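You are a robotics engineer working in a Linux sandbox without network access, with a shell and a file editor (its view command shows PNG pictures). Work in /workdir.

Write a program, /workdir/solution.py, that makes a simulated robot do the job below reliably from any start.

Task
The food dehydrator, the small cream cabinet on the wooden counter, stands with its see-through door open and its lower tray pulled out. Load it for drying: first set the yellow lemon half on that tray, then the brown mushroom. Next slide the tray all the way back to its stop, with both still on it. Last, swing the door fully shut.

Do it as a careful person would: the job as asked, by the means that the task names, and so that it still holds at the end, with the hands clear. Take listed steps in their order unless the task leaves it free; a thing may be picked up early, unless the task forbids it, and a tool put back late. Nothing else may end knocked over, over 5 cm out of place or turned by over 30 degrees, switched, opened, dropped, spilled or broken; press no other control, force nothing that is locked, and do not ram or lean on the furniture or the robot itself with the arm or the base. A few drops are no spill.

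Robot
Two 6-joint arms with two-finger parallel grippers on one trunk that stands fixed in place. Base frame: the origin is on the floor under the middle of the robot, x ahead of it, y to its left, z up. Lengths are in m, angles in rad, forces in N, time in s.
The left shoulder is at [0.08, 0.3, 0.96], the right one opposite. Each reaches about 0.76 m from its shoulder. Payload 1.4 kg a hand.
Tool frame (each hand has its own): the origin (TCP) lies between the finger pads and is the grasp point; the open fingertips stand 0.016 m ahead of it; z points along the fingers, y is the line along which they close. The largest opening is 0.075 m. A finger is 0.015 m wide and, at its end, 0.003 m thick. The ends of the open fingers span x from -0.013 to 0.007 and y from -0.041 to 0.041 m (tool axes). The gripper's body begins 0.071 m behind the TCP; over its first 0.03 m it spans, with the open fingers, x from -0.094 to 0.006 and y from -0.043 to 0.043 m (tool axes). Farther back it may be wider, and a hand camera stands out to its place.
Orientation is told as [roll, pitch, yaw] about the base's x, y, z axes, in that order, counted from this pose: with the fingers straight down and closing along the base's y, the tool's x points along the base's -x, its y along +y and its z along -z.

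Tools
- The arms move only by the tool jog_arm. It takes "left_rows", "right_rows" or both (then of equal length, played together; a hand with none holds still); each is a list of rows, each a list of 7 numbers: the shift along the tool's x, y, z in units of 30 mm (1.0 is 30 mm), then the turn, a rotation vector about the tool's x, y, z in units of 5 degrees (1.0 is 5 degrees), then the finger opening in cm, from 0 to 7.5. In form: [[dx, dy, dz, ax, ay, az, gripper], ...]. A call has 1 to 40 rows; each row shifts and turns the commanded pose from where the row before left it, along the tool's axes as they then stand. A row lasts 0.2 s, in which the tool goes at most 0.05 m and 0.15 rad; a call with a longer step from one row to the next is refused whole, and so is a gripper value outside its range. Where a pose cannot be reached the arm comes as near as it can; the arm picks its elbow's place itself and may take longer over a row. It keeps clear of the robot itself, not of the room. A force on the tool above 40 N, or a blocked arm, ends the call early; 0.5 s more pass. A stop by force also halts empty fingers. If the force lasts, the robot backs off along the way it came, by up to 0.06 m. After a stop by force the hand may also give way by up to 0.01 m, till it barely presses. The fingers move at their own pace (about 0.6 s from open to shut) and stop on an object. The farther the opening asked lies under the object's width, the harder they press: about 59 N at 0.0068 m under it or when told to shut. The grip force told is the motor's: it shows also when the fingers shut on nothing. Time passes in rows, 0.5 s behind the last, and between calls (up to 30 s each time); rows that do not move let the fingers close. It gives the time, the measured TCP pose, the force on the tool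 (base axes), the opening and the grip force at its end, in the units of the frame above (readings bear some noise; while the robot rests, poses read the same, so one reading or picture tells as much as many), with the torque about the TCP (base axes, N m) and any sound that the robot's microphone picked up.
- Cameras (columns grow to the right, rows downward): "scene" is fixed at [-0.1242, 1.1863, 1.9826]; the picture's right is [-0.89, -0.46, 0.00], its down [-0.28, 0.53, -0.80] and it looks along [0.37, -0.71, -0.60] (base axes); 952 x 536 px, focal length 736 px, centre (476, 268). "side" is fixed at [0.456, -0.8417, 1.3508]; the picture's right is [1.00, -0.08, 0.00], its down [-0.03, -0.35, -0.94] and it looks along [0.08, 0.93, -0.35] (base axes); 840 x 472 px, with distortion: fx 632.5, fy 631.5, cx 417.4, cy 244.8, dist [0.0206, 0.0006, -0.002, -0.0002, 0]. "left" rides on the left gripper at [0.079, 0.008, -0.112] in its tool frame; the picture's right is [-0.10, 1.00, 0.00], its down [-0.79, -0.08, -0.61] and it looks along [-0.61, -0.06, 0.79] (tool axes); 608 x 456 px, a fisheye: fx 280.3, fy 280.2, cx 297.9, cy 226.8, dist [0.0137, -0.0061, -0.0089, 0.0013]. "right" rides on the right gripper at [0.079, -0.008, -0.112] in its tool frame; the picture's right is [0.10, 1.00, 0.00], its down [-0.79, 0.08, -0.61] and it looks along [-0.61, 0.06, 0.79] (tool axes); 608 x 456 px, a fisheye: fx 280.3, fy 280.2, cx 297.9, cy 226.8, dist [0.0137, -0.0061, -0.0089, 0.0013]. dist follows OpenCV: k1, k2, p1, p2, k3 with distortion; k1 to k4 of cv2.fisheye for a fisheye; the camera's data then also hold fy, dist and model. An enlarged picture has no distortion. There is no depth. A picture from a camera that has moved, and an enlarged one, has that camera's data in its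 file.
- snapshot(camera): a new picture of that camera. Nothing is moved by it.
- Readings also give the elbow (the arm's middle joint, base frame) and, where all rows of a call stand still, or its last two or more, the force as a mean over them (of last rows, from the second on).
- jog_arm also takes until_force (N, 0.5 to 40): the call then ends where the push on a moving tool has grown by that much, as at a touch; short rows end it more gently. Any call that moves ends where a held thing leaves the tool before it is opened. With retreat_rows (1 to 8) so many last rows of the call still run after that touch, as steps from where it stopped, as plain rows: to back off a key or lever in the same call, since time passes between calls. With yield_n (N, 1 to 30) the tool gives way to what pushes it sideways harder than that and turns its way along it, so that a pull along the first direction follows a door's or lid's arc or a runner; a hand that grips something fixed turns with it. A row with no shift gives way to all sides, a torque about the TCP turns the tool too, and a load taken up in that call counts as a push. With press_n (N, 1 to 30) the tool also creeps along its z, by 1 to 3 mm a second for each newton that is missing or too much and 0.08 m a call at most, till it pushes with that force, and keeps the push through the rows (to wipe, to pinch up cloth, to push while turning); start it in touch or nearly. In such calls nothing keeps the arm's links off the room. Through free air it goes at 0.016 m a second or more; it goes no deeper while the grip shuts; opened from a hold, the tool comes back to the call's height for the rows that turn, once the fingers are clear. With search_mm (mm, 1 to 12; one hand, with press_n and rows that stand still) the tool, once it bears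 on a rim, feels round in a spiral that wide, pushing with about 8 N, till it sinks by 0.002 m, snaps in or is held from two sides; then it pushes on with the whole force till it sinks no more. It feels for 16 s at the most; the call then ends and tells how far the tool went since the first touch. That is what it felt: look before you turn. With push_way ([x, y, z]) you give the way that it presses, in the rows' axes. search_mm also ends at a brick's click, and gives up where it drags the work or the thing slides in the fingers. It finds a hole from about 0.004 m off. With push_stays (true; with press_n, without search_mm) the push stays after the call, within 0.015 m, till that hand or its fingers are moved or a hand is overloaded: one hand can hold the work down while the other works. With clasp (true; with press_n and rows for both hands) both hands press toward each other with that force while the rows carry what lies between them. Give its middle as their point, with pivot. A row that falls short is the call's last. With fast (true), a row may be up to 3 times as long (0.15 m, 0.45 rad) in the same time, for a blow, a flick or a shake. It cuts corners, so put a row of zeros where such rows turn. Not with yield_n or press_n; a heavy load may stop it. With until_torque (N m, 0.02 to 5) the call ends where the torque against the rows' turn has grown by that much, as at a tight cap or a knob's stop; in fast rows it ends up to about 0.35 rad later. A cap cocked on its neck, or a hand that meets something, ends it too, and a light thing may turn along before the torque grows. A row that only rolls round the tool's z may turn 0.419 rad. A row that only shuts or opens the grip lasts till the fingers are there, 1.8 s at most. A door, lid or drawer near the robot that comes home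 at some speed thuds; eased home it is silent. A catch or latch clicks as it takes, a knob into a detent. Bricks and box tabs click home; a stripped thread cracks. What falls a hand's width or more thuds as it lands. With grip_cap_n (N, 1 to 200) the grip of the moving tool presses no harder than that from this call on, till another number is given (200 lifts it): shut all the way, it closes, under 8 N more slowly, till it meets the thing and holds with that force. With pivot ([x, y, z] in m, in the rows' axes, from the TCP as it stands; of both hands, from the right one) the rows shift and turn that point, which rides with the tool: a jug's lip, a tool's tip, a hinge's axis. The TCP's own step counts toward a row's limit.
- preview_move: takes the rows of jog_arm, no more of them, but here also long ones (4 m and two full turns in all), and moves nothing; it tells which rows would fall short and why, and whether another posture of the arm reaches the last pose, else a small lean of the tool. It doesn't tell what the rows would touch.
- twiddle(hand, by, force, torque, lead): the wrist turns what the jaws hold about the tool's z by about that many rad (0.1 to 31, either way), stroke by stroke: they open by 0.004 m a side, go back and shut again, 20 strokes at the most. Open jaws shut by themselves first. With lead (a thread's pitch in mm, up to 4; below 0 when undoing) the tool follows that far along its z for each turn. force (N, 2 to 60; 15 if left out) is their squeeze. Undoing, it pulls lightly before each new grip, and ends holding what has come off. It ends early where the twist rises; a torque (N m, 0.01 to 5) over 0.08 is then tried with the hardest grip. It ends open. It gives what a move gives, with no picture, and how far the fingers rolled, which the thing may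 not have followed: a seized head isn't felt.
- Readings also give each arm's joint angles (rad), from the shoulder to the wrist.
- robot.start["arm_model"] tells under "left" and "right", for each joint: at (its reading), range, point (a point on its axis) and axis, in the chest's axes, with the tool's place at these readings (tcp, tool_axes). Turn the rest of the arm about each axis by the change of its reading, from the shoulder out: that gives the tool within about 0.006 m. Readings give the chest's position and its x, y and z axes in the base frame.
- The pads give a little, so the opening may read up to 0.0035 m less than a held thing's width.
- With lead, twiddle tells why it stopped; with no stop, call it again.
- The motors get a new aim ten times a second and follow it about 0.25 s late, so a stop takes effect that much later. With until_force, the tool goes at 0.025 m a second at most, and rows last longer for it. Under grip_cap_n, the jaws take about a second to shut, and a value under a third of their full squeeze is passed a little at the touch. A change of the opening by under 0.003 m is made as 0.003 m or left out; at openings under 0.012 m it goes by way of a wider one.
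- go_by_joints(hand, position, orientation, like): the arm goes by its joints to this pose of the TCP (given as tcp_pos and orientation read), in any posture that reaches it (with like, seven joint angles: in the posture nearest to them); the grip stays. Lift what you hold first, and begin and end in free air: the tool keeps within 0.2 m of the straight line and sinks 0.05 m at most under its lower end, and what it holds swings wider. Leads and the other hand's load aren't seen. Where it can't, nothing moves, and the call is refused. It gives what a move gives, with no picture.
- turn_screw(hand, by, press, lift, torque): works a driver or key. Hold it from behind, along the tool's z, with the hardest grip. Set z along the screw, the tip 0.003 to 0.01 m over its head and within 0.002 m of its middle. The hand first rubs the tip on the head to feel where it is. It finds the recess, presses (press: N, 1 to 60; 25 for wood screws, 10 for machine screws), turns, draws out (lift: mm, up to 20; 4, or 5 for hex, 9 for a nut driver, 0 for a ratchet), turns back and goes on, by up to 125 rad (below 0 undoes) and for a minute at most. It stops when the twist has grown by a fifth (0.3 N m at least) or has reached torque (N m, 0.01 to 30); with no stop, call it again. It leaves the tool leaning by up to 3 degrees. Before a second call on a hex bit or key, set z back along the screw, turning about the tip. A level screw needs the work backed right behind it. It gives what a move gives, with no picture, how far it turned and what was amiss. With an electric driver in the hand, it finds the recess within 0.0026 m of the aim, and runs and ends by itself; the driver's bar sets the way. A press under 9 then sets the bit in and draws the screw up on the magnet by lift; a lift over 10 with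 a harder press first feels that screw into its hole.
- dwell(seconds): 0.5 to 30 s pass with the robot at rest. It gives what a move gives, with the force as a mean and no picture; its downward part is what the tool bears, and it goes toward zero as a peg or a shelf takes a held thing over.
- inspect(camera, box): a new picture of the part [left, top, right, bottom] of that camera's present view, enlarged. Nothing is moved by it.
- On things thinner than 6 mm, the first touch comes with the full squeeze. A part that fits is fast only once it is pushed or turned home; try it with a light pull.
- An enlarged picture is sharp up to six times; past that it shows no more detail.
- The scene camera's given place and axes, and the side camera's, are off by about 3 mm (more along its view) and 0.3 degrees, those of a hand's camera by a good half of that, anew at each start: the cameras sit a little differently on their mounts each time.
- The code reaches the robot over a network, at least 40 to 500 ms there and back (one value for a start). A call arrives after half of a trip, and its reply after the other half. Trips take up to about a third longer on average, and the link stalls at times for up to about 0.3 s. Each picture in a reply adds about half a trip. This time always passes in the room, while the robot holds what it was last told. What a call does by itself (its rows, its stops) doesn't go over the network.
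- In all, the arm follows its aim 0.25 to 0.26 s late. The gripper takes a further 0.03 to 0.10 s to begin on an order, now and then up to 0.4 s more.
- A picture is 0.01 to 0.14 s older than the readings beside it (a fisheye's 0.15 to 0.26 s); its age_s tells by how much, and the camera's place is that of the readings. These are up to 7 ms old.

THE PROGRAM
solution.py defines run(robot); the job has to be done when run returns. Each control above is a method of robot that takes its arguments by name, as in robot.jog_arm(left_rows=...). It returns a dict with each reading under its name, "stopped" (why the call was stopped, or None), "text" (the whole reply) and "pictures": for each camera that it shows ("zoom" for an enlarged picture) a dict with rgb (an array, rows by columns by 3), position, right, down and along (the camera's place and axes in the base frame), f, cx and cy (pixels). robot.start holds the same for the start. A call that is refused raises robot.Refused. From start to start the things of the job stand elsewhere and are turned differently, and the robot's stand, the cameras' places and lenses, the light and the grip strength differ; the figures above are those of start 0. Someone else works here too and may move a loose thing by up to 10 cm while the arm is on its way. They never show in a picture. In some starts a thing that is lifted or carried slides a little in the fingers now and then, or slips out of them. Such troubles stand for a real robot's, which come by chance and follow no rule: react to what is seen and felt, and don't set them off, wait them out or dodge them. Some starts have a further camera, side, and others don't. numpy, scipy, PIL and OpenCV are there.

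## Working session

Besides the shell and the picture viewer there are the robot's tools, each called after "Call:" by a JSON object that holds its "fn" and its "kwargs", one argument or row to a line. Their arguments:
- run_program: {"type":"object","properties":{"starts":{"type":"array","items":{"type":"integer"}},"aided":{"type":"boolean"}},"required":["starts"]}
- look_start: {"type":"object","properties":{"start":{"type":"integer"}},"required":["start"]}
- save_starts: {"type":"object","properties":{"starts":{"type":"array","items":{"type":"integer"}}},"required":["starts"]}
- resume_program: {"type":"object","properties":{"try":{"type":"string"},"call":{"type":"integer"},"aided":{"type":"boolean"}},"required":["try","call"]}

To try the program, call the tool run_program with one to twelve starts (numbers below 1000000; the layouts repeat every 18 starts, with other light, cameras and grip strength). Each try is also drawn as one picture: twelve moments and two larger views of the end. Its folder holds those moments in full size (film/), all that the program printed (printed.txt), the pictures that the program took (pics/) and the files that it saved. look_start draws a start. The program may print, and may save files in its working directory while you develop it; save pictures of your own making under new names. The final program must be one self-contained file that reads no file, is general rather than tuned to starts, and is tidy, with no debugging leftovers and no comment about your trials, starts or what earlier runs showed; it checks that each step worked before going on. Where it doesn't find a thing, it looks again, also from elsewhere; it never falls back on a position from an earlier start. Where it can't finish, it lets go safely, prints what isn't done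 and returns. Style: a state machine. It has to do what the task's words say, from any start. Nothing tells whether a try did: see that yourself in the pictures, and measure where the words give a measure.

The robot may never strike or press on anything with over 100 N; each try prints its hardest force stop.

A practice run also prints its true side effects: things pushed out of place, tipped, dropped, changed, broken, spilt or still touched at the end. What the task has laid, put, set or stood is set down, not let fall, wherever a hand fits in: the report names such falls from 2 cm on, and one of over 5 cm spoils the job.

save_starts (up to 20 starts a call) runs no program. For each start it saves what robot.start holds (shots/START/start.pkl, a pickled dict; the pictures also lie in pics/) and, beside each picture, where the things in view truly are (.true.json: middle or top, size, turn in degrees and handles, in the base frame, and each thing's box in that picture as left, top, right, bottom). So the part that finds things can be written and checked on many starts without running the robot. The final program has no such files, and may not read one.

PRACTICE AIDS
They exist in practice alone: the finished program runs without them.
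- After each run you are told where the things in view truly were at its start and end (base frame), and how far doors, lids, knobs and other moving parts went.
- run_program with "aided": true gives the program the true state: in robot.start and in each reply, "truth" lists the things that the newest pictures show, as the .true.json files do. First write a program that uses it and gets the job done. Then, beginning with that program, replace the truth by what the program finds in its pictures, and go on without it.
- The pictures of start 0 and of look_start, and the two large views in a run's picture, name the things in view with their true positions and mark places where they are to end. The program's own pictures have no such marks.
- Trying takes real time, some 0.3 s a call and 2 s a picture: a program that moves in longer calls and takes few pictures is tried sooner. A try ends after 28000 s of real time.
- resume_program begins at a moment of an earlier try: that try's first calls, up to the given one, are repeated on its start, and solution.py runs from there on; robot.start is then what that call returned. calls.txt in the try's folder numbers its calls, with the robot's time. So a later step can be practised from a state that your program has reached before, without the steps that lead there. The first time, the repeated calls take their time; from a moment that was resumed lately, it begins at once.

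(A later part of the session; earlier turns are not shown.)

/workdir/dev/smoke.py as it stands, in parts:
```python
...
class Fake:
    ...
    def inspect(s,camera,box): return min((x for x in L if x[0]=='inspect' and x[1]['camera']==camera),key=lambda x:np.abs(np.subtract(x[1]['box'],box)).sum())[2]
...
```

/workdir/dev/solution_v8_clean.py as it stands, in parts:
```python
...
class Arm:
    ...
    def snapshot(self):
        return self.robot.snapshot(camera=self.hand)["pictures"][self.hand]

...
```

```bash
cd /workdir; sed -n 1205,1345p solution.py; sed -n 1395,1740p solution.py
```

```text
    return np.minimum(gap, spare) + 0.1 * (gap + spare)


def stroke(tcp, axes, way, count):
    """Poses along a straight way from each pose; the first index runs along the way."""
    line = tcp + np.linspace(0, 1, count)[:, None, None] * way
    return line, np.broadcast_to(axes, line.shape + (3,))


def grasp_pose(food, axes, pad):
    kind = food.kind
    return food.middle + (kind.grip_height - kind.middle) * food.axis - axes @ pad, axes


class Grasp(NamedTuple):
    axes: np.ndarray
    pad: np.ndarray
    approach: np.ndarray            # from the grasp back to where the last, straight stretch begins
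    load: Load
    merit: float
    worth: float                    # the merit less what is awkward about it

    def pose(self, food):
        return grasp_pose(food, self.axes, self.pad)


def plan_grasps(arm, food, support, solids, tried):
    """For each tilt of the hand, the best way to take the food, with the hand's camera looking on.

    `tried` holds the hand's axes at earlier goes; other ones are preferred.
    """
    grasps = []
    swing, slope = combinations(np.radians(np.arange(-60, 61, 7.5)), np.radians([20, 45, 70, 90]))
    yaw = bearing(arm, food.middle) + swing
    approach = 0.055 * (np.sin(slope)[:, None] * UP - np.cos(slope)[:, None] * heading(yaw))
    for tilt, pad in product(np.radians(np.arange(20, 66, 2.5)), food.kind.pads):
        tcp, axes = grasp_pose(food, tool_axes(yaw, tilt), pad)
        line, along = stroke(tcp, axes, approach, 5)
        load = Load.of(Food.resting(food.kind, food.foot), (tcp[0], axes[0]))
        gap = np.minimum(clearance(arm, line, along, food.kind.release, solids, [support]).min(0),
                         clearance(arm, line[2:], along[2:], food.kind.width, solids, load=load).min(0))
        eye = tcp + axes @ CAMERA_IN_TOOL
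        gap = np.minimum(gap, 1.5 * (eye[:, 2] - food.foot[2] - 0.003))
        merits = merit(gap, spare_reach(arm, line, along).min(0))
        sight = stroke(eye, axes, 0.75 * (food.middle - eye), 6)[0][1:]
        hidden = np.clip(0.015 - np.min([solid.distance(sight) for solid in solids], (0, 1)), 0, 0.025)
        repeats = sum(np.exp(-20 * np.sum((axes - earlier) ** 2, (1, 2))) for earlier in tried)
        worth = merits - (0.004 * abs(tilt - USUAL_TILT) + 0.003 * np.abs(swing) + 0.002 * np.abs(slope - 0.9)
                          + 0.6 * pad[2] + 0.02 * (axes[:, :, 1] @ food.axis) ** 2 + 0.35 * hidden + 0.003 * repeats)
        k = np.argmax(worth)
        grasps.append(Grasp(axes[k], pad, approach[k], Load.of(food, (tcp[k], axes[k])), merits[k], worth[k]))
    return grasps


def plan_lift(arm, load, approach, solids):
    """The poses that lift the load: straight up if there is room, else more or less back the way the hand came."""
    tcp, axes = shifted(arm.pose(), 0.008 * UP)
    back = np.linspace(0, 1, 4)
    ways = np.outer(back, 0.6 * approach) + np.outer(1 - back, 0.024 * UP)
    line, along = stroke(tcp, axes, ways, 4)
    room = np.minimum(clearance(arm, line, along, arm.width, solids, load=load), spare_reach(arm, line, along) + 0.01)
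    way = ways[np.argmax(np.minimum(room[1:], 0.012).sum(0) - 0.001 * back)]
    return [(tcp, axes), (tcp + way, axes)]


def resting_pose(load, spot, axes):
    """The pose in which the load just touches the surface at the spot."""
    return spot + load.kind.depth(axes @ load.axis)[..., None] * UP - axes @ load.middle, axes


class Placing(NamedTuple):
    spot: np.ndarray
    axes: np.ndarray
    merit: float


def placing_options(arm, load, cabinet, solids, leans=(0.0,)):
    """All ways to set the load on the tray: spots, hand poses and merits."""
    inset = 0.04
    x, y, swing, lean = combinations(np.arange(cabinet.tray_front + inset, -0.01, 0.017),
                                     np.linspace(inset - TRAY_HALF_WIDTH, TRAY_HALF_WIDTH - inset, 10),
                                     np.radians([-24, -12, 0, 12, 24]), leans)
    spots = cabinet.point(np.stack([x, y, np.full_like(x, TRAY_MESH)], 1))
    tcp, axes = resting_pose(load, spots, tool_axes(bearing(arm, spots) + swing, load.level_tilt + lean))
    line, along = stroke(tcp, axes, HOVER * UP, 2)
    gap = clearance(arm, line, along, load.kind.release, solids, cabinet.tray(), load).min(0)

    def within_rim(x, y):
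        return np.minimum(TRAY_HALF_WIDTH - np.abs(y), x - cabinet.tray_front)

    fingers = cabinet.local(arm.kinematics.balls(tcp, axes, load.kind.release)[0][:, :FINGER_COUNT])
    finger_gap = np.where(fingers[..., 2] < TRAY_RIM + 0.008, within_rim(fingers[..., 0], fingers[..., 1]) - 0.006, 1.0)
    score = merit(np.minimum(gap, finger_gap.min(1)), spare_reach(arm, line, along).min(0))
    score += 0.15 * np.minimum(within_rim(x, y) - 0.06, 0) - 0.003 * np.abs(swing)
    return spots, tcp, axes, score - 0.008 * np.abs(lean) / load.kind.may_lean


def plan_placing(arm, load, cabinet, solids, next_kind=None):
    """The best place on the tray, which leaves room for the thing that comes next."""
    kind = load.kind
    spots, _, axes, score = placing_options(arm, load, cabinet, solids, kind.may_lean * np.array([-0.5, 0, 0.5, 1]))
    if next_kind:
        sample = Food.resting(next_kind, np.zeros(3))
        next_load = Load.of(sample, grasp_pose(sample, tool_axes(0.0, USUAL_TILT), next_kind.pads[0]))
        later_spots, tcp, later_axes, later = placing_options(arm, next_load, cabinet, solids)
        best = np.argsort(-later)[:60]
        centres, radii = arm.kinematics.balls(tcp[best], later_axes[best], next_kind.release)
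        for spot in np.unique(spots, axis=0):
            gap = np.minimum((Food.resting(kind, spot).bulk().distance(centres) - radii).min(1),
                             np.linalg.norm(later_spots[best] - spot, axis=1) - kind.radius - next_kind.radius)
            here = np.all(spots == spot, 1)
            left = np.minimum(later[best], 1.2 * gap).max()
            score[here] = 0.7 * np.minimum(score[here], left) + 0.15 * (score[here] + left)
    k = np.argmax(score)
    return Placing(spots[k], axes[k], score[k])


def touch_pose(point, inward, axes, opening):
    """The pose in which the fingertips meet, about this point, an upright face that is pushed `inward`."""
    corners = tip_corners(opening) @ np.swapaxes(axes, -1, -2)
    middle = corners.mean(-2)
    lead = np.sum((corners - middle[..., None, :]) * inward[..., None, :], -1).max(-1, keepdims=True)
    return point - middle - lead * inward, axes


def plan_push(arm, cabinet, solids):
    """The pose that ends the push on the tray's front rim.

    One fingertip stands over the other, so that one of them meets the thin rim flat on. The wrist
    is as nearly behind them as can be, or it would give way.
    """
    side, tilt, roll, yaw = combinations([-0.095, -0.075, -0.06, 0.06, 0.075], np.radians([70, 74, 78, 82]),
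                                         np.radians([-90, 90]), np.radians(np.arange(-20, 41, 5)))
    rim = cabinet.point([TRAY_HOME, 0, (TRAY_BOTTOM + TRAY_RIM) / 2]) + side[:, None] * cabinet.axes[:, 1]
    inward = cabinet.axes[:, 0]
    tcp, axes = touch_pose(rim, inward, tool_axes(cabinet.yaw + yaw, tilt, roll), PUSH_OPENING)
    line, along = stroke(tcp + 0.005 * inward, axes, -(cabinet.tray_out + RUN_UP) * inward, 12)
    gap = clearance(arm, line, along, PUSH_OPENING, solids).min(0)
    lever = np.linalg.norm(np.cross(axes @ WRIST_IN_TOOL, inward), axis=-1)
    k = np.argmax(merit(gap + 0.006, spare_reach(arm, line, along).min(0)) - 0.2 * lever - 0.03 * np.abs(side))
    return tcp[k], axes[k]
LOADING_TRAVEL = 0.08               # the tray has to be out this far to be loaded
KNUCKLE_FORCE = 15.0                # squeeze of the empty fingers while they push
MOST_VISITS = 20                    # to any one state


class Job:
    """The state machine. Each state is a method that returns the next state, or None at the end."""

    def __init__(self, robot):
        self.robot = robot
        readings = dict(robot.start)
        self.arms = self.left, self.right = [Arm(robot, hand, readings) for hand in ("left", "right")]
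        self.watching = [name for name in robot.start["pictures"] if name in FIXED_CAMERAS]
        self.cameras = {}           # fixed cameras: name -> (whole view, its small turn and shift)
        self.cabinet = self.cans = None
        self.food = {}              # kind -> where it lies, as long as it could be in an arm's way
        self.on_tray = dict.fromkeys(FOOD, False)
        self.lookout = self.vain_looks = self.tray_presses = self.door_presses = 0
        self.tried = {kind: [] for kind in FOOD}        # the hand's axes at each go for this food
        self.kind = self.grasp = self.load = self.placing = None
        self.tray_in = self.door_shut = False

    def run(self):
        state, visits = self.locate, Counter()
        while state:
            visits[state] += 1
            if visits[state] > MOST_VISITS:
                state = self.give_up
            try:
                state = state()
            except (Blocked, self.robot.Refused) as trouble:
                print(trouble)
                state = self.recover

    # ---- looking and moving

    def fixed_view(self, picture):
        view = View(picture)
        for arm in self.arms:
            view.block(*arm.balls(), 0.012)
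        return view

    def close_ups(self, low, high):
        """Enlarged pictures of a box in the cabinet's frame, from the fixed cameras that see it."""
        corners = self.cabinet.point(np.stack(combinations(*zip(low, high)), 1))
        views = []
        for name, (whole, error) in self.cameras.items():
            uv = np.clip(whole.project(corners), 0, [whole.width, whole.height])
            if np.ptp(uv, axis=0).min() > 40:
                box = [int(edge) for edge in (*uv.min(0), *uv.max(0))]
                picture = self.robot.inspect(camera=name, box=box)["pictures"]["zoom"]
                views.append(self.fixed_view(moved(picture, turn(error[:3]), picture["position"] + error[3:])))
        return views

    def look(self, arm):
        """Take a hand picture and sight the cabinet in it; returns the view and whether that worked."""
        picture = arm.snapshot()
        view = arm.view(picture)
        if arm is self.right and self.load:
            view.block([self.load.at(arm.pose()).middle], [self.load.kind.radius], 0.004)
        sighted = arm.sight(view, self.cabinet)
        return arm.view(picture), sighted

    def solids(self, arm, without=()):
        """All that the arm has to keep clear of, but for the counter, the lower tray and the door."""
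        cabinet = self.cabinet
        fixed = cabinet.shell() + cabinet.tray(upper=True) + [cabinet.dial()] + cabinet.off_limits()
        cans = [cabinet.counter(piled=CAN_HEIGHT)] if self.cans is None else self.cans
        food = [food.bulk() for kind, food in self.food.items() if kind not in without]
        return fixed + cans + food + [other.bulk() for other in self.arms if other is not arm]

    def move(self, arm, goal, within=0.005):
        load = self.load if arm is self.right else None
        arm.go(plan_path(arm, goal, self.cabinet, self.solids(arm), load), CAREFUL if load else FREE, within)

    def withdraw(self, arm):
        """Bring the hand to where it is out of the way and has a view of the cabinet."""
        spot, yaw, tilt = LEFT_LOOKOUT if arm is self.left else LOOKOUTS[self.lookout % len(LOOKOUTS)]
        goal = self.cabinet.point(spot), tool_axes(self.cabinet.yaw + np.radians(yaw), np.radians(tilt))
        if arm.miss(goal) > 0.03:
            self.move(arm, goal, 0.02)

    def find(self, views, kind):
        """Note where this food is; returns whether it was seen."""
        food, score = find_food(views, self.cabinet, kind, self.cans, self.on_tray[kind])
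        if score < 0.4:
            return False
        self.food[kind], self.on_tray[kind] = food, self.cabinet.at_tray_height(food.foot)
        return True

    def plan_placing(self, load):
        solids = self.solids(self.right, without=[load.kind]) + [self.cabinet.counter()] + self.cabinet.door()
        waiting = [kind for kind in FOOD if kind is not load.kind and not self.on_tray[kind]]
        return plan_placing(self.right, load, self.cabinet, solids, *waiting)

    def spot(self, view, food):
        """Where a hand picture shows the food, or None. If the other food hides it, it is taken to be where it was."""
        for other in self.food.values():
            nearer = np.linalg.norm(other.middle - view.eye) < np.linalg.norm(food.middle - view.eye)
            if nearer and other.kind is not food.kind:
                view.block([other.middle], [other.kind.radius], 0.004)
                if view.shows(view.project(food.kind.outline(food.middle, food.axis, view.eye, 24)[0])).mean() < 0.5:
                    return food
        return spot_food(view, self.cabinet, food, held=self.load is not None)

    def check_load(self, view):
        """See where the food sits in the fingers now, as it may have slid."""
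        arm = self.right
        if not arm.holds:
            raise Blocked(f"the {self.kind.name} has slipped out")
        tcp, axes = arm.pose()
        food = self.spot(view, self.load.at((tcp, axes)))
        if food:
            self.load = replace(self.load, middle=(food.middle - tcp) @ axes)

    # ---- states

    def locate(self):
        """Find the cabinet, near its last place or else anywhere, and its open door."""
        views = [self.fixed_view(self.robot.snapshot(camera=name)["pictures"][name]) if name in FIXED_CAMERAS
                 else self.right.view(self.right.snapshot()) for name in self.watching]
        share = 0.0
        if self.cabinet:
            cabinet, errors, share = refine_cabinet(views, self.cabinet)
        if share < GOOD_FIT:
            like = self.cabinet or Cabinet(np.zeros(3), tray_out=TRAY_TRAVEL - 0.01)
            guess = search_cabinet(views, self.robot.start["chest position"], like)
            cabinet, errors, share = refine_cabinet(views, guess)
        if share >= GOOD_FIT:
            self.cabinet = cabinet
            self.cameras = {name: seen for name, *seen in zip(self.watching, views, errors) if name in FIXED_CAMERAS}
        if not self.cabinet:
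            return self.look_around
        if self.tray_in:
            return self.check_door
        views = self.close_ups((-0.3, 0.0, 0.0), (0.0, 0.27, DOOR_TOP))
        self.cabinet = find_door(views, self.cabinet, DOOR_WIDEST - np.radians(np.arange(40)), bias=0.15)
        return self.survey

    def look_around(self):
        """Raise the right hand close to the chest, so that its camera can help to find the cabinet."""
        arm = self.right
        self.lookout += 1
        spot = arm.kinematics.base + [0.27, 0.06 * (self.lookout % 3), 0.16]
        raised = np.array([*arm.pose()[0][:2], spot[2]])
        arm.go([(raised, tool_axes(bearing(arm, raised), USUAL_TILT)), (spot, tool_axes(0.25, np.radians(42)))],
               FREE, 0.02)
        self.watching = sorted({*self.watching, "right"})
        return self.locate

    def survey(self):
        """Look over the counter and the tray, and choose the next step by what is seen."""
        self.withdraw(self.right)
        view, sighted = self.look(self.right)
        if not sighted:
            return self.look_again
        views = [view] + self.close_ups((-COUNTER_AHEAD, -0.62, 0.0), (0.05, 0.13, 0.05))
        self.cabinet = find_tray(views, self.cabinet)
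        self.cans = find_cans(views, self.cabinet)
        seen = [kind for kind in FOOD if self.find(views, kind)]
        self.kind = next((kind for kind in FOOD if not self.on_tray[kind]), None)
        if len(seen) == len(FOOD):
            self.vain_looks = 0
        elif self.vain_looks < len(LOOKOUTS) or self.kind not in [*seen, None]:
            return self.look_again
        if self.kind:
            return self.approach if self.cabinet.tray_out > LOADING_TRAVEL else self.give_up
        self.tray_in = self.tray_presses > 0 and self.cabinet.tray_out < 0.003 * self.tray_presses
        return self.swing_door if self.tray_in else self.push_tray

    def look_again(self):
        """Go to the next lookout and begin the search anew."""
        self.lookout += 1
        self.vain_looks += 1
        self.withdraw(self.right)
        return self.locate

    def approach(self):
        """Choose a grasp that also allows setting the food down, and bring the open hand before it.

        With each further go at the same food, a tighter spot will do.
        """
        arm, food, cabinet = self.right, self.food[self.kind], self.cabinet
        solids = self.solids(arm, without=[self.kind]) + cabinet.tray() + cabinet.door()
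        grasps = plan_grasps(arm, food, cabinet.counter(), solids, self.tried[self.kind])
        self.grasp = max(sorted(grasps, key=lambda grasp: grasp.worth)[-5:],
                         key=lambda grasp: grasp.worth + min(grasp.merit, self.plan_placing(grasp.load).merit))
        self.tried[self.kind].append(self.grasp.axes)
        if self.grasp.merit < -0.003 * min(len(self.tried[self.kind]), 4):
            print(f"no way to take the {self.kind.name}")
            return self.look_again
        arm.open_to(WIDE_OPEN if self.grasp.merit > 0.013 else self.kind.release)
        self.move(arm, shifted(self.grasp.pose(food), self.grasp.approach))
        return self.close_in

    def close_in(self):
        """Bring the fingers round the food, guided by the hand's camera."""
        arm, approach, planned = self.right, self.grasp.approach, self.food[self.kind]
        food = self.spot(self.look(arm)[0], planned)
        if food is None or np.linalg.norm(food.middle - planned.middle) > 0.02:
            return self.survey
        length = np.linalg.norm(approach)
        for start, within in ((length, 0.005), (0.02, 0.006), (0.02, 0.009)):
            pose = self.grasp.pose(food)
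            arm.go([shifted(pose, start * unit(approach))], CAREFUL, 0.01)
            arm.slide(pose, -unit(approach), [-0.45 * start, -0.2 * start, 0.0], CREEP)
            food = self.spot(arm.view(arm.snapshot()), food)
            if food is None:
                break
            self.food[self.kind] = food
            if np.linalg.norm(self.grasp.pose(food)[0] - arm.pose()[0]) < within:
                return self.take
        arm.follow([shifted(pose, approach)], CAREFUL)
        return self.survey

    def take(self):
        """Grip the food lightly and lift it a little."""
        arm, pose, approach = self.right, self.right.pose(), self.grasp.approach
        if not arm.grip(self.kind):
            arm.open_to(self.kind.release)
            arm.follow([shifted(pose, approach)], CAREFUL)
            return self.survey
        self.load = Load.of(self.food.pop(self.kind), pose)
        arm.follow(plan_lift(arm, self.load, approach, self.solids(arm) + self.cabinet.tray()), CREEP)
        return self.carry

    def carry(self):
        """Bring the food, low over the counter, to just above a free spot on the tray."""
        arm = self.right
        self.check_load(self.look(arm)[0])
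        self.placing = self.plan_placing(self.load)
        self.move(arm, shifted(resting_pose(self.load, self.placing.spot, self.placing.axes), HOVER * UP))
        return self.set_down

    def set_down(self):
        """Lower the food to the tray without pressing it on, which would tip it; let go and lift the hand off."""
        arm = self.right
        self.check_load(self.look(arm)[0])
        pose = resting_pose(self.load, self.placing.spot, self.placing.axes)
        arm.slide(pose, -UP, [-0.016, -0.008], CREEP)
        for _ in range(2):
            arm.aim = arm.reading()
            arm.follow([shifted(pose, 0.001 * UP)], GLIDE)
            if arm.pose()[0][2] < pose[0][2] + 0.004:
                break
        self.food[self.kind], self.load = self.load.at(arm.pose()), None
        self.on_tray[self.kind] = True
        arm.open_to(self.kind.release)
        arm.follow([shifted(pose, HOVER * UP)], CREEP)
        return self.survey

    def push_tray(self):
        """Push the tray by its front rim until it goes no farther. Any jolt may tip the food, so it is met gently."""
        arm, cabinet = self.right, self.cabinet
        inward, travel = cabinet.axes[:, 0], max(cabinet.tray_out, 0.0)
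        home = plan_push(arm, cabinet, self.solids(arm, without=FOOD) + [cabinet.counter()] + cabinet.door())
        arm.open_to(PUSH_OPENING)
        self.move(arm, shifted(home, -(travel + RUN_UP) * inward))
        self.look(arm)
        arm.slide(home, inward, [-travel - 0.022, -travel - 0.011], CREEP)
        try:
            arm.follow([shifted(home, min(0.008 - travel, -0.008) * inward)], EASE)
            for depth in [*np.arange(0.02 - travel, -0.03, 0.06), -0.008]:
                arm.follow([shifted(home, depth * inward)], GLIDE)
                if abs(arm.pose()[0][2] - home[0][2]) > 0.008:
                    raise Blocked("the fingertips have slipped off the tray's rim")
            self.tray_presses += abs(arm.press(home, inward, 0.002 + 0.001 * self.tray_presses)) < 0.012
        except Blocked as trouble:
            print(trouble)
        depth = (arm.pose()[0] - home[0]) @ inward
        self.cabinet, self.food = replace(cabinet, tray_out=max(-depth, 0.0)), {}
        arm.go([shifted(home, (depth - 0.06) * inward)], CAREFUL, 0.01)
        arm.open_to(WIDE_OPEN)
        self.lookout = INTO_CABINET
        self.withdraw(arm)
        return self.locate

    def swing_door(self):
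        """Push the door toward shut with the arm that gets it farthest. If no catch takes, all is looked at anew."""
        cabinet = self.cabinet
        swings = [plan_swing(arm, cabinet, self.solids(arm) + [cabinet.counter()]) for arm in self.arms]
        arm, poses, end_angle, _ = max(swings, key=lambda swing: swing.merit)
        inward = heading(cabinet.yaw - end_angle)
        if len(poses) < 3:
            raise Blocked("no way to push the door")
        arm.shut(KNUCKLE_FORCE)
        self.move(arm, poses[0], 0.01)
        self.look(arm)
        if end_angle > 0:
            arm.follow(poses, CAREFUL)
        else:
            arm.follow(poses[:-1], CAREFUL)
            arm.follow([shifted(poses[-1], -0.008 * inward)], GLIDE)
            self.door_presses += arm.press(poses[-1], inward, 0.003) < OVERRUN
        arm.follow([shifted(poses[-1], -0.04 * inward)], CAREFUL)
        self.cabinet = replace(cabinet, door_angle=end_angle)
        self.withdraw(arm)
        return self.check_door if end_angle > 0 or arm.clicks else self.locate

    def check_door(self):
        """See how far the door stands open. If its catch wasn't heard, it is pressed once more."""
        views = [self.look(arm)[0] for arm in self.arms] + self.close_ups((-0.2, -0.15, 0.0), (0.0, 0.15, DOOR_TOP))
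        self.cabinet = find_door(views, self.cabinet, np.arange(0, DOOR_WIDEST, np.radians(0.5)))
        for arm in self.arms:
            self.withdraw(arm)
        latched = self.left.clicks or self.right.clicks or self.door_presses > 1
        self.door_shut = bool(latched) and self.cabinet.door_angle < np.radians(1.2)
        return None if self.door_shut else self.swing_door

    def recover(self):
        """After a stop or a slip, go on from what is left."""
        arm = self.right
        if self.tray_in or not self.cabinet:
            return self.locate
        if self.load:
            arm.follow([shifted(arm.pose(), 0.012 * UP)], CREEP)
            if arm.holds:
                return self.carry
            self.load = None
            arm.open_to(self.kind.release)
        return self.survey

    def give_up(self):
        """Set down what is held, take the hands away and tell what is left undone."""
        arm = self.right
        with suppress(Blocked):
            if self.load and arm.holds:
                foot = self.load.at(arm.pose()).foot
                over_tray = self.cabinet.tray()[0].hides(foot, foot - UP)
                drop = self.cabinet.local(foot)[2] - over_tray * TRAY_MESH
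                arm.follow([shifted(arm.pose(), -drop * UP)], CREEP)
        with suppress(Blocked):
            if self.load:
                self.load = None
                arm.open_to(WIDE_OPEN)
                arm.follow([shifted(arm.pose(), HOVER * UP)], CREEP)
        for arm in self.arms if self.cabinet else []:
            with suppress(Blocked):
                self.withdraw(arm)
        steps = {f"{kind.name} on the tray": self.on_tray[kind] for kind in FOOD}
        steps.update({"tray slid in": self.tray_in, "door shut": self.door_shut})
        print("Not done:", ", ".join(step for step, done in steps.items() if not done))


def run(robot):
    Job(robot).run()
```

```bash
cd /workdir; cat > solution.py <<'E'
def run(robot):
    s = robot.start
    print({k: s[k] for k in ("right_tcp_pos", "right_orientation", "right_grip_width", "right_wrist_force", "right_gripper_force")})
    r = robot.snapshot(camera="right")
    print([t for t in r.get("truth", []) if any(w in str(t) for w in ("mush", "tray", "lemon"))])
    r = robot.inspect(camera="side", box=[380, 150, 620, 320])
E
grep -n "TRAY_TRAVEL =\|TRAY_TRAVEL," dev/solution_v8_clean.py | head -3; sed -n 660,676p dev/solution_v8_clean.py; sed -n 735,757p dev/solution_v8_clean.py
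```

```text
30:TRAY_TRAVEL = 0.17
637:    options = [replace(cabinet, tray_out=travel) for travel in np.arange(-0.004, TRAY_TRAVEL, 0.002)]

@dataclass(frozen=True, eq=False)
class Kind:
    """A round thing: its (radius, height) profile and a test of its colour against the counter's."""
    name: str
    profile: np.ndarray
    looks_like: Callable
    stand: float = 0.0              # radius of what it stands on
    tumbles: tuple = ()             # the slants at which it may come to lie after a fall
    grip_height: float = 0.0        # the fingers take it this high over its base ...
    pads: np.ndarray = None         # ... with one of these points of the tool, the surest first, ...
    gape: float = 0.0               # ... closing from this opening ...
    nip: float = 0.0                # ... by so much, ...
    cap: float = 200.0              # ... with at most this force (N); with no cap they keep to the opening best
    may_lean: float = 0.0           # it still comes to stand when let go at this slant

    @property


def rounded(*corners):
    """A profile through these (radius, height) corners, given in mm, with its corners eased."""
    points = np.array(corners) / 1000
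    cuts = np.stack([0.75 * points[:-1] + 0.25 * points[1:], 0.25 * points[:-1] + 0.75 * points[1:]], 1)
    return np.vstack([points[0], cuts.reshape(-1, 2), points[-1]])


LEMON = Kind("lemon half",
             rounded((27.4, 0), (27.2, 5), (25.9, 10), (23.6, 14.7),
                     (19.8, 19.5), (11.5, 24.5), (4.8, 28.3), (1, 29.3)),
             looks_like_lemon, stand=0.027, tumbles=(np.radians(155),),
             grip_height=0.0075, pads=np.array([[0.0, 0.0, 0.009]]),
             gape=0.0588, nip=0.0086, cap=4.5, may_lean=np.radians(18))
MUSHROOM = Kind("mushroom",
                rounded((19.3, 15), (21.2, 16), (23.4, 20), (24.2, 25), (23.4, 30), (21, 35), (16, 39.5), (1, 44.5)),
                looks_like_mushroom, stand=0.009, tumbles=tuple(np.radians([45, 81, 170])),
                grip_height=0.025, pads=np.array([[-0.003, 0.0, 0.0], [-0.003, 0.0, 0.006]]),
                gape=0.0514, nip=0.0021, may_lean=np.radians(6))
CAN_RADIUS, CAN_HEIGHT = 0.0265, 0.088
CAN_LID = Kind("lid", np.array([[0.022, 0.0]]), looks_like_metal)
```

Call:
{"fn": "resume_program", "kwargs": {
  "try": "074_start5060",
  "call": 74,
  "aided": true
}}

```text
start 5060: the program ran to its end; ended at 153 s after 2 calls; force stops 0; side effects: mushroom is still touched; picture: runs/075_start5060/film.png
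truly, at the start (base frame, m): lemon half middle [0.646, -0.318, 0.915], turned 23.0 degrees; lower dehydrator tray mesh top [0.69, 0.03, 0.943], turned -90.0 degrees; mushroom middle [0.523, -0.403, 0.922], turned 171.0 degrees; lower dehydrator tray middle [0.687, 0.03, 0.943], slid to 0.16 (shut 0.0, open 0.17); dehydrator door middle [0.576, 0.211, 1.0], turned to 108.0 degrees (shut 0.0, open 110.0); tumble dryer start button middle [0.501, 0.415, 0.76], slid to -0.0 (shut 0.0, open 0.002); empty ginger ale can middle [0.6, -0.475, 0.944], turned -90.0 degrees; tumble dryer power button middle [0.501, 0.52, 0.76], slid to -0.0 (shut 0.0, open 0.002); empty lemonade can middle [0.61, -0.56, 0.944], turned -90.0 degrees; tumble dryer program dial middle [0.493, 0.675, 0.776], turned to 0.0 degrees (shut 0.0, open 315.0)
truly, at the end (base frame, m): lemon half middle [0.646, 0.059, 0.959], turned 58.0 degrees; lower dehydrator tray mesh top [0.69, 0.03, 0.943], turned -90.0 degrees; mushroom middle [0.639, -0.035, 0.966], turned -169.0 degrees; lower dehydrator tray middle [0.688, 0.03, 0.943], slid to 0.1599 (shut 0.0, open 0.17); dehydrator door middle [0.576, 0.211, 1.0], turned to 108.0 degrees (shut 0.0, open 110.0); dehydrator dial middle [0.709, -0.06, 1.13], turned to 0.0 degrees (shut 0.0, open 180.0); upper dehydrator tray middle [0.847, 0.03, 1.018], slid to 0.0 (shut 0.0, open 0.17); food dehydrator middle [0.85, 0.03, 1.03], turned -90.0 degrees; tumble dryer power button middle [0.501, 0.52, 0.76], slid to -0.0 (shut 0.0, open 0.002); food dehydrator cord middle [1.049, -0.112, 0.933]; tumble dryer program dial middle [0.493, 0.675, 0.776], turned to 0.0 degrees (shut 0.0, open 315.0); empty ginger ale can middle [0.6, -0.475, 0.944], turned -90.0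 degrees
truly, parts that move: lower dehydrator tray slides from 0 (shut) to 170 (open) mm: 160 at the start, 159.9 to 160 on the way, 159.9 at the end; dehydrator door turns from 0 (shut) to 110 (open) degrees: 108 at the start, 108 to 108 on the way, 108 at the end; tumble dryer start button slides from 0 (shut) to 2 (open) mm: -0 at the start, -0 to -0 on the way, -0 at the end; tumble dryer power button slides from 0 (shut) to 2 (open) mm: -0 at the start, -0 to -0 on the way, -0 at the end; tumble dryer program dial turns from 0 (shut) to 315 (open) degrees: 0 at the start, 0 to 0 on the way, 0 at the end; dehydrator dial turns from 0 (shut) to 180 (open) degrees: 0 at the start, 0 to 0 on the way, 0 at the end; charger switch turns from -7 (shut) to 7 (open) degrees: -7 at the start, -7 to -7 on the way, -7 at the end; left charger contact slides from 0 (shut) to 7 (open) mm: -0 at the start, -0 to -0 on the way, -0 at the end
{'right_tcp_pos': [0.6405, -0.0359, 0.9581], 'right_orientation': [-0.028, -0.922, 0.452], 'right_grip_width': 0.0476, 'right_wrist_force': [-2.5, -1.6, 2.0], 'right_gripper_force': 1.4}
[{'name': 'lemon half', 'centre': [0.646, 0.059, 0.959], 'size': [0.058, 0.058, 0.03], 'yaw': 58.0, 'tilt': 0, 'foot_top_z': [0.944, 0.974]}, {'name': 'lower dehydrator tray mesh', 'top': [0.69, 0.03, 0.943], 'size': [0.22, 0.19], 'yaw': -90.0}, {'name': 'mushroom', 'centre': [0.639, -0.035, 0.966], 'size': [0.05, 0.05, 0.044], 'yaw': -169.0, 'tilt': 2, 'foot_top_z': [0.943, 0.989]}, {'name': 'lower dehydrator tray', 'centre': [0.688, 0.03, 0.943], 'handles': [[0.569, 0.03, 0.948]], 'moves': 'slides', 'axis': [-1.0, 0.0, 0.0], 'now': 0.1599, 'shut_open': [0.0, 0.17]}, {'name': 'upper dehydrator tray', 'centre': [0.847, 0.03, 1.018], 'handles': [[0.729, 0.03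, 1.023]], 'moves': 'slides', 'axis': [-1.0, 0.0, 0.0], 'now': 0.0, 'shut_open': [0.0, 0.17]}]
```

Call:
{"fn": "resume_program", "kwargs": {
  "try": "074_start5060",
  "call": 75,
  "aided": true
}}

```text
start 5060: the program ran to its end; ended at 154 s after 2 calls; force stops 0; side effects: none; picture: runs/076_start5060/film.png
truly, at the start (base frame, m): lemon half middle [0.646, -0.318, 0.915], turned 23.0 degrees; lower dehydrator tray mesh top [0.69, 0.03, 0.943], turned -90.0 degrees; mushroom middle [0.523, -0.403, 0.922], turned 171.0 degrees; lower dehydrator tray middle [0.687, 0.03, 0.943], slid to 0.16 (shut 0.0, open 0.17); dehydrator door middle [0.576, 0.211, 1.0], turned to 108.0 degrees (shut 0.0, open 110.0); tumble dryer start button middle [0.501, 0.415, 0.76], slid to -0.0 (shut 0.0, open 0.002); empty ginger ale can middle [0.6, -0.475, 0.944], turned -90.0 degrees; tumble dryer power button middle [0.501, 0.52, 0.76], slid to -0.0 (shut 0.0, open 0.002); empty lemonade can middle [0.61, -0.56, 0.944], turned -90.0 degrees; tumble dryer program dial middle [0.493, 0.675, 0.776], turned to 0.0 degrees (shut 0.0, open 315.0)
truly, at the end (base frame, m): lemon half middle [0.646, 0.059, 0.959], turned 58.0 degrees; lower dehydrator tray mesh top [0.69, 0.03, 0.943], turned -90.0 degrees; mushroom middle [0.639, -0.035, 0.966], turned -169.0 degrees; lower dehydrator tray middle [0.688, 0.03, 0.943], slid to 0.1599 (shut 0.0, open 0.17); dehydrator door middle [0.576, 0.211, 1.0], turned to 108.0 degrees (shut 0.0, open 110.0); dehydrator dial middle [0.709, -0.06, 1.13], turned to 0.0 degrees (shut 0.0, open 180.0); upper dehydrator tray middle [0.847, 0.03, 1.018], slid to 0.0 (shut 0.0, open 0.17); food dehydrator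 middle [0.85, 0.03, 1.03], turned -90.0 degrees; tumble dryer power button middle [0.501, 0.52, 0.76], slid to -0.0 (shut 0.0, open 0.002); food dehydrator cord middle [1.049, -0.112, 0.933]; tumble dryer program dial middle [0.493, 0.675, 0.776], turned to 0.0 degrees (shut 0.0, open 315.0); empty ginger ale can middle [0.6, -0.475, 0.944], turned -90.0 degrees
truly, parts that move: lower dehydrator tray slides from 0 (shut) to 170 (open) mm: 160 at the start, 159.9 to 160 on the way, 159.9 at the end; dehydrator door turns from 0 (shut) to 110 (open) degrees: 108 at the start, 108 to 108 on the way, 108 at the end; tumble dryer start button slides from 0 (shut) to 2 (open) mm: -0 at the start, -0 to -0 on the way, -0 at the end; tumble dryer power button slides from 0 (shut) to 2 (open) mm: -0 at the start, -0 to -0 on the way, -0 at the end; tumble dryer program dial turns from 0 (shut) to 315 (open) degrees: 0 at the start, 0 to 0 on the way, 0 at the end; dehydrator dial turns from 0 (shut) to 180 (open) degrees: 0 at the start, 0 to 0 on the way, 0 at the end; upper dehydrator tray slides from 0 (shut) to 170 (open) mm: 0 at the start, 0 to 0 on the way, 0 at the end
{'right_tcp_pos': [0.6386, -0.0365, 0.9563], 'right_orientation': [-0.028, -0.911, 0.452], 'right_grip_width': 0.0633, 'right_wrist_force': [-2.9, -1.5, 1.2], 'right_gripper_force': 0.0}
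[{'name': 'lemon half', 'centre': [0.646, 0.059, 0.959], 'size': [0.058, 0.058, 0.03], 'yaw': 58.0, 'tilt': 0, 'foot_top_z': [0.944, 0.974]}, {'name': 'lower dehydrator tray mesh', 'top': [0.69, 0.03, 0.943], 'size': [0.22, 0.19], 'yaw': -90.0}, {'name': 'mushroom', 'centre': [0.639, -0.035, 0.966], 'size': [0.05, 0.05, 0.044], 'yaw': -169.0, 'tilt': 0, 'foot_top_z': [0.944, 0.988]}, {'name': 'lower dehydrator tray', 'centre': [0.688, 0.03, 0.943], 'handles': [[0.569, 0.03, 0.948]], 'moves': 'slides', 'axis': [-1.0, 0.0, 0.0], 'now': 0.1599, 'shut_open': [0.0, 0.17]}, {'name': 'upper dehydrator tray', 'centre': [0.847, 0.03, 1.018], 'handles': [[0.729, 0.03, 1.023]], 'moves': 'slides', 'axis': [-1.0, 0.0, 0.0], 'now': 0.0, 'shut_open': [0.0, 0.17]}]
```

Call:
{"fn": "resume_program", "kwargs": {
  "try": "074_start5060",
  "call": 76,
  "aided": true
}}

```text
start 5060: the program ran to its end; ended at 157 s after 2 calls; force stops 0; side effects: none; picture: runs/077_start5060/film.png
truly, at the start (base frame, m): lemon half middle [0.646, -0.318, 0.915], turned 23.0 degrees; lower dehydrator tray mesh top [0.69, 0.03, 0.943], turned -90.0 degrees; mushroom middle [0.523, -0.403, 0.922], turned 171.0 degrees; lower dehydrator tray middle [0.687, 0.03, 0.943], slid to 0.16 (shut 0.0, open 0.17); dehydrator door middle [0.576, 0.211, 1.0], turned to 108.0 degrees (shut 0.0, open 110.0); tumble dryer start button middle [0.501, 0.415, 0.76], slid to -0.0 (shut 0.0, open 0.002); empty ginger ale can middle [0.6, -0.475, 0.944], turned -90.0 degrees; tumble dryer power button middle [0.501, 0.52, 0.76], slid to -0.0 (shut 0.0, open 0.002); empty lemonade can middle [0.61, -0.56, 0.944], turned -90.0 degrees; tumble dryer program dial middle [0.493, 0.675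, 0.776], turned to 0.0 degrees (shut 0.0, open 315.0)
truly, at the end (base frame, m): lemon half middle [0.646, 0.059, 0.959], turned 58.0 degrees; lower dehydrator tray mesh top [0.69, 0.03, 0.943], turned -90.0 degrees; mushroom middle [0.639, -0.035, 0.966], turned -169.0 degrees; lower dehydrator tray middle [0.688, 0.03, 0.943], slid to 0.1599 (shut 0.0, open 0.17); dehydrator door middle [0.576, 0.211, 1.0], turned to 108.0 degrees (shut 0.0, open 110.0); dehydrator dial middle [0.709, -0.06, 1.13], turned to 0.0 degrees (shut 0.0, open 180.0); upper dehydrator tray middle [0.847, 0.03, 1.018], slid to 0.0 (shut 0.0, open 0.17); food dehydrator middle [0.85, 0.03, 1.03], turned -90.0 degrees; tumble dryer power button middle [0.501, 0.52, 0.76], slid to -0.0 (shut 0.0, open 0.002); food dehydrator cord middle [1.049, -0.112, 0.933]; tumble dryer program dial middle [0.493, 0.675, 0.776], turned to 0.0 degrees (shut 0.0, open 315.0); empty ginger ale can middle [0.6, -0.475, 0.944], turned -90.0 degrees
truly, parts that move: lower dehydrator tray slides from 0 (shut) to 170 (open) mm: 160 at the start, 159.9 to 160 on the way, 159.9 at the end; dehydrator door turns from 0 (shut) to 110 (open) degrees: 108 at the start, 108 to 108 on the way, 108 at the end; tumble dryer start button slides from 0 (shut) to 2 (open) mm: -0 at the start, -0 to -0 on the way, -0 at the end; tumble dryer power button slides from 0 (shut) to 2 (open) mm: -0 at the start, -0 to -0 on the way, -0 at the end; tumble dryer program dial turns from 0 (shut) to 315 (open) degrees: 0 at the start, 0 to 0 on the way, 0 at the end; dehydrator dial turns from 0 (shut) to 180 (open) degrees: 0 at the start, 0 to 0 on the way, 0 at the end; upper dehydrator tray slides from 0 (shut) to 170 (open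) mm: 0 at the start, 0 to 0 on the way, 0 at the end
{'right_tcp_pos': [0.6351, -0.0366, 0.97], 'right_orientation': [-0.026, -0.878, 0.454], 'right_grip_width': 0.0633, 'right_wrist_force': [-6.0, -3.0, -1.1], 'right_gripper_force': 0.0}
[{'name': 'lemon half', 'centre': [0.646, 0.059, 0.959], 'size': [0.058, 0.058, 0.03], 'yaw': 58.0, 'tilt': 0, 'foot_top_z': [0.944, 0.974]}, {'name': 'lower dehydrator tray mesh', 'top': [0.69, 0.03, 0.943], 'size': [0.22, 0.19], 'yaw': -90.0}, {'name': 'mushroom', 'centre': [0.639, -0.035, 0.966], 'size': [0.05, 0.05, 0.044], 'yaw': -169.0, 'tilt': 0, 'foot_top_z': [0.944, 0.988]}, {'name': 'lower dehydrator tray', 'centre': [0.688, 0.03, 0.943], 'handles': [[0.569, 0.03, 0.948]], 'moves': 'slides', 'axis': [-1.0, 0.0, 0.0], 'now': 0.1599, 'shut_open': [0.0, 0.17]}, {'name': 'upper dehydrator tray', 'centre': [0.847, 0.03, 1.018], 'handles': [[0.729, 0.03, 1.023]], 'moves': 'slides', 'axis': [-1.0, 0.0, 0.0], 'now': 0.0, 'shut_open': [0.0, 0.17]}]
```

```bash
cd /workdir; cp dev/solution_v8_clean.py solution.py; sed -n 14,45p solution.py; sed -n 196,300p solution.py; sed -n 1136,1203p solution.py; sed -n 676,700p solution.py; sed -n 718,735p solution.py; cat dev/mk.sh; ls dev/src dev | head -80
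```

```text
from typing import Callable, NamedTuple

import cv2
import numpy as np
from scipy.linalg import block_diag
from scipy.spatial.transform import Rotation

# ------------------------------------------------------------------ sizes of things

COUNTER_HEIGHT = 0.90
COUNTER_AHEAD, COUNTER_BESIDE = 0.225, 0.225    # its top runs on this far before the cabinet and left of its middle
CABINET_DEPTH, CABINET_HALF_WIDTH, CABINET_HEIGHT = 0.26, 0.14, 0.26
CABINET_WALL, CAVITY_TOP = 0.01, 0.19
TRAY_DEPTH, TRAY_HALF_WIDTH = 0.212, 0.124
TRAY_BOTTOM, TRAY_MESH, TRAY_RIM = 0.040, 0.043, 0.050
TRAY_HOME = 0.024                   # X of a tray's front rim when it is at its stop
TRAY_TRAVEL = 0.17
TRAY_SPACING = 0.075                # the upper tray lies this much higher
TAB_DEPTH, TAB_HALF_WIDTH, TAB_BOTTOM = 0.02, 0.03, 0.045
HINGE = np.array([-0.007, 0.138, 0.0])
DOOR_WIDTH, DOOR_TOP, DOOR_HALF_THICKNESS = 0.276, 0.195, 0.003
DOOR_WIDEST = np.radians(110)
HANDLE_RADIUS, HANDLE_STANDOFF = 0.254, 0.036

UP = np.array([0.0, 0.0, 1.0])
RANDOM = np.random.default_rng(0)


# ------------------------------------------------------------------ geometry

FINGERS_DOWN = np.diag([-1.0, 1.0, -1.0])

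WIDE_OPEN = 0.075

# Balls (x, y, z, radius) in the tool frame; a finger's y counts from its inner face.
FINGER_BALLS = np.array([
    [0.002, 0.002, 0.013, 0.003], [-0.008, 0.002, 0.013, 0.003],
    [0.003, 0.003, 0.000, 0.004], [-0.011, 0.003, 0.000, 0.004],
    [0.003, 0.006, -0.017, 0.006], [-0.017, 0.005, -0.017, 0.006],
    [0.003, 0.010, -0.036, 0.010], [-0.027, 0.008, -0.036, 0.009],
    [0.002, 0.018, -0.058, 0.013], [-0.025, 0.016, -0.058, 0.013],
    [-0.050, 0.008, -0.060, 0.010], [-0.075, 0.005, -0.063, 0.009]])
BODY_BALLS = np.array(
    [[x, y, -0.083, 0.014] for x in (-0.082, -0.056, -0.03, -0.005) for y in (-0.032, 0.0, 0.032)]
    + [[-0.044, 0.0, z, 0.031] for z in (-0.115, -0.14, -0.165, -0.19)])
CAMERA_BALLS = np.array([[x, 0.0, -0.123, 0.007] for x in (0.0, 0.02, 0.04, 0.06)]
                        + [[0.085, y, -0.120, 0.0125] for y in (-0.007, 0.007)])


def finger_balls(opening):
    one = FINGER_BALLS + [0, opening / 2, 0, 0]
    return np.vstack([one, one * [1, -1, 1, 1]])


def tip_corners(opening):
    return np.array([[x, y * (opening / 2 + 0.003), 0.016] for x in (-0.013, 0.007) for y in (-1, 1)])


class Posture(NamedTuple):
    spare: np.ndarray               # reach in hand (m); below 0 where the pose can't be taken
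    shoulder: np.ndarray
    elbow: np.ndarray
    knuckle: np.ndarray
    wrist: np.ndarray
    sideways: np.ndarray            # axis of the shoulder, elbow and knuckle
    across: np.ndarray              # axis of the wrist's swing


class Kinematics:
    """Closed-form reach of one arm, for many tool poses at once."""

    def __init__(self, start, hand):
        model = start["arm_model"][hand]
        chest = np.array(start["chest position"])
        points = np.array(model["point"])
        self.base = chest + [points[0, 0], points[0, 1], points[1, 2]]
        self.limits = np.array(model["range"])[[1, 3, 4, 5, 6]]
        # what the hand may meet of the robot itself: the plate that bears the arms, and the shoulder
        self.body = [Box(chest, 0.0, (-0.3, -0.35, -1.0), (0.17, 0.35, -0.09)), Post(self.base - 0.1 * UP, 0.07, 0.14)]

    def solve(self, tcp, axes):
        wrist = tcp + axes @ WRIST_IN_TOOL
        outward = unit((wrist - self.base) * [1, 1, 0])
        sideways = np.cross(UP, outward)
        x, y, z = axes[..., 0], axes[..., 1], axes[..., 2]
        swing = np.sum(z * sideways, -1)
        link = unit(z - swing[..., None] * sideways)
        across = np.cross(sideways, link)
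        knuckle = wrist - WRIST_LINK * link
        shoulder = self.base + SHOULDER_OFFSET * outward
        length = np.linalg.norm(knuckle - shoulder, axis=-1)

        def inner(a, b, c):
            return np.arccos(np.clip((a * a + b * b - c * c) / (2 * a * b), -1, 1))

        def from_upright(v):
            return np.arctan2(np.sum(v * outward, -1), v[..., 2])

        lean = from_upright(knuckle - shoulder) - inner(UPPER_ARM, length, FOREARM)
        bend = np.pi - inner(UPPER_ARM, FOREARM, length) + ELBOW_STRAIGHT
        pitch = (from_upright(link) - lean - bend + np.pi) % (2 * np.pi) - np.pi
        roll = np.arctan2(np.sum(y * across, -1), np.sum(x * across, -1))
        joints = np.stack([lean, bend, pitch, np.pi / 2 + np.arcsin(np.clip(swing, -1, 1)), roll], -1)
        room = np.minimum(joints - self.limits[:, 0], self.limits[:, 1] - joints).min(-1)
        spare = np.minimum(UPPER_ARM + FOREARM - length, 0.15 * room)
        elbow = shoulder + UPPER_ARM * (np.sin(lean)[..., None] * outward + np.cos(lean)[..., None] * UP)
        return Posture(spare, shoulder, elbow, knuckle, wrist, sideways, across)

    def balls(self, tcp, axes, opening):
        """Centres and radii of the balls that stand for the fingers, the hand and the arm, in that order."""
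        hand = np.vstack([finger_balls(opening), BODY_BALLS, CAMERA_BALLS])
        at = self.solve(tcp, axes)
        links = [at.wrist - 0.072 * at.across, at.knuckle, at.elbow]
        links += [at.elbow + k * (at.knuckle - at.elbow) for k in (0.2, 0.4, 0.6, 0.8)]
        links += [at.shoulder + k * (at.elbow - at.shoulder) for k in (0.2, 0.5, 0.8)]
        placed = tcp[..., None, :] + hand[:, :3] @ np.swapaxes(axes, -1, -2)
        return (np.concatenate([placed, np.stack(links, -2)], -2),
                np.concatenate([hand[:, 3], [0.042, 0.045, 0.06] + [0.05] * 7]))

    def effect(self, tcp, axes):
        """How small errors of the six joints and of the arm's stand turn (rows 0-2) and shift the tool."""
        at = self.solve(tcp, axes)
        joints = [(UP, self.base), (at.sideways, at.shoulder), (at.sideways, at.elbow),
                  (at.sideways, at.knuckle), (at.across, at.wrist), (axes[:, 2], at.wrist)]
        columns = [np.concatenate([axis, np.cross(axis, tcp - point)]) for axis, point in joints]
        return np.hstack([np.array(columns).T, np.eye(6)[:, 3:]])


# ------------------------------------------------------------------ pictures

FIXED_CAMERAS = ("scene", "side")
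EDGE_DIRECTIONS = 8


class View:
    """One picture with its camera.


def clearance(arm, tcp, axes, opening, solids, touchable=(), load=None):
    """The least gap between the arm and the solids or the robot. Fingers and load may meet the touchable ones."""
    centres, radii = arm.kinematics.balls(tcp, axes, opening)
    gaps = [(solid.distance(centres[..., FINGER_COUNT:, :]) - radii[FINGER_COUNT:]).min(-1) for solid in touchable]
    gaps += [(part.distance(centres[..., :HAND_COUNT, :]) - radii[:HAND_COUNT]).min(-1) for part in arm.kinematics.body]
    if load:
        points = tcp[..., None, :] + load.points() @ np.swapaxes(axes, -1, -2)
        centres, radii = np.concatenate([centres, points], -2), np.concatenate([radii, np.zeros(points.shape[-2])])
    gaps += [(solid.distance(centres) - radii).min(-1) for solid in solids]
    return np.min(gaps, 0)


def spare_reach(arm, tcp, axes):
    """Reach in hand at true poses, for which the motors have to read a little otherwise."""
    middle = np.unravel_index(np.argmax(arm.kinematics.solve(tcp, axes).spare), tcp.shape[:-1])
    error = arm.kinematics.effect(tcp[middle], axes[middle]) @ arm.errors
    return arm.kinematics.solve(tcp - error[3:], turn(-error[:3]) @ axes).spare


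def plan_path(arm, goal, cabinet, solids, load=None, margin=0.03):
    """A smooth way to the goal pose that touches nothing. A load is kept level, low and off the counter's edge."""
    (tcp, axes), (to_tcp, to_axes), opening = arm.pose(), goal, arm.width
    solids = solids + [cabinet.counter()] + cabinet.tray() + cabinet.door()
    twist = rotvec(to_axes @ axes.T)
    knots = np.linspace(0, 1, 5)

    def paths(bends, count):
        s = np.linspace(0, 1, count + 1)
        blend = np.stack([np.interp(s, knots, e) for e in np.eye(len(knots))[1:-1]], 1)
        bend = blend @ bends
        twists = turn(bend[..., 3:].reshape(-1, 3)).reshape(bend.shape[:2] + (3, 3))
        return tcp + s[:, None] * (to_tcp - tcp) + bend[..., :3], twists @ turn(s[:, None] * twist) @ axes

    def costs(bends):
        p, r = paths(bends, 24)
        gap = clearance(arm, p, r, opening, solids, load=load)
        spare = arm.kinematics.solve(p, r).spare
        reach_wanted = np.minimum(0.015, np.linspace(spare[0, 0], spare[0, -1], p.shape[1]))
        steps = np.linalg.norm(np.diff(p, axis=1), axis=-1) + 0.08 * np.linalg.norm(np.diff(r, axis=1), axis=(-2, -1))
        nearness = np.maximum(1 - gap / margin, 0)
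        danger = 12 * nearness ** 3 + 100 * np.maximum(nearness - 0.6, 0) + 1500 * np.maximum(reach_wanted - spare, 0)
        if load:
            x, _, z = np.moveaxis(cabinet.local(p + r @ load.middle), -1, 0)
            danger += np.maximum((z - load.kind.middle) / CARRY_HEIGHT - 1, 0) ** 2
            danger += 8 * np.maximum(1 - (x + COUNTER_AHEAD) / CARRY_INSET, 0) ** 2
        return np.sum((steps + 0.004) * (1 + np.maximum(danger[:, 1:], danger[:, :-1])), 1) + 3 * np.sum(steps ** 2, 1)

    spread = np.array([0.06, 0.06, 0.06] + ([0.0, 0.0, 0.25] if load else [0.25] * 3))
    best = np.zeros((1, 3, 6))
    for scale in (1.0, 1.0, 0.6, 0.4, 0.3, 0.2, 0.15, 0.1):
        noise = 0.7 * (RANDOM.normal(size=(100, 3, 6)) + RANDOM.normal(size=(100, 1, 6))) * spread * scale
        tries = np.concatenate([best, best[RANDOM.integers(len(best), size=100)] + noise])
        best = tries[np.argsort(costs(tries))[:6]]
    p, r = (a[0] for a in paths(best[:1], 48))
    gap = clearance(arm, p, r, opening, solids, load=load)
    if gap.min() < min(0.004, gap[0] - 0.002, gap[-1] - 0.002):
        raise Blocked(f"no free way for the {arm.hand} arm")
    return list(zip(p[12::12], r[12::12])) if not load else list(zip(p[6::6], r[6::6]))


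def bearing(arm, point):
    offset = point - arm.kinematics.base
    return np.arctan2(offset[..., 1], offset[..., 0])


def merit(gap, spare):
    """Plans are ranked by their tightest spot; below 0 they won't do."""
    @property
    def radius(self):
        return self.profile[:, 0].max()

    @property
    def width(self):
        return 2 * self.radius

    @property
    def release(self):
        return min(self.width + 0.016, WIDE_OPEN)

    @property
    def height(self):
        return self.profile[:, 1].max()

    @property
    def middle(self):
        return (self.profile[:, 1].min() + self.height) / 2

    def depth(self, axis):
        """How far the thing reaches below its middle when its axis points this way."""
        rise = axis[..., 2:]
        hull = np.vstack([[self.stand, 0.0], self.profile])
        return np.max(np.sqrt(np.maximum(1 - rise ** 2, 0)) * hull[:, 0] - rise * (hull[:, 1] - self.middle), -1)
@dataclass(frozen=True, eq=False)
class Food:
    """A thing of this kind where it was seen."""
    kind: Kind
    middle: np.ndarray
    axis: np.ndarray

    @classmethod
    def resting(cls, kind, spot, axis=UP):
        return cls(kind, spot + kind.depth(axis) * UP, axis)

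    @property
    def foot(self):
        return self.middle - self.kind.depth(self.axis) * UP

    def bulk(self):
        return Post(self.foot, self.kind.radius + 0.001, self.kind.depth(self.axis) + self.kind.depth(-self.axis))

#!/bin/bash
# mk.sh extra1.py ... : library + extras -> solution.py
cd /workdir/dev; cat src/[0-8]*.py "$@" > ../solution.py; python3 -m py_compile ../solution.py && echo built; rm -rf ../__pycache__
dev:
_sol.py
a.png
base.py
cam.py
ed.py
ed1.py
fin.py
fitdims.py
lib.py
m_end.py
m_pics.py
m_pre.py
m_scene0.png
m_scene1.png
m_scene2.png
m_side0.png
m_side1.png
m_side2.png
mk.sh
mk_replay.py
mk_replay2.py
mont.py
rep.sh
replay.py
smoke.py
solution_v5_clean.py
solution_v7_clean.py
solution_v8_clean.py
src
src_v1
src_v2
src_v3
src_v4
src_v5
src_v6
src_v7
src_v8
summ.py
t1.py
t_119.py
t_body.py
t_body2.py
t_cab.py
t_col.py
t_col2.py
t_door.py
t_edge.py
t_grasp.py
t_grip.py
t_grip2.py
t_hand.py
t_held.py
t_held2.py
t_held3.py
t_hyst.py
t_lag.py
t_lag2.py
t_lay.py
t_lift.py
t_lift2.py
t_look.py
t_map.py
t_moved.py
t_noside.py
t_place.py
t_plan.py
t_plan2.py
t_press.py
t_prof.py
t_push.py
t_room.py
t_sag.py
t_short.py
t_shut.py
t_slips.py
t_spot.py
t_spot2.py
t_spot3.py
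```

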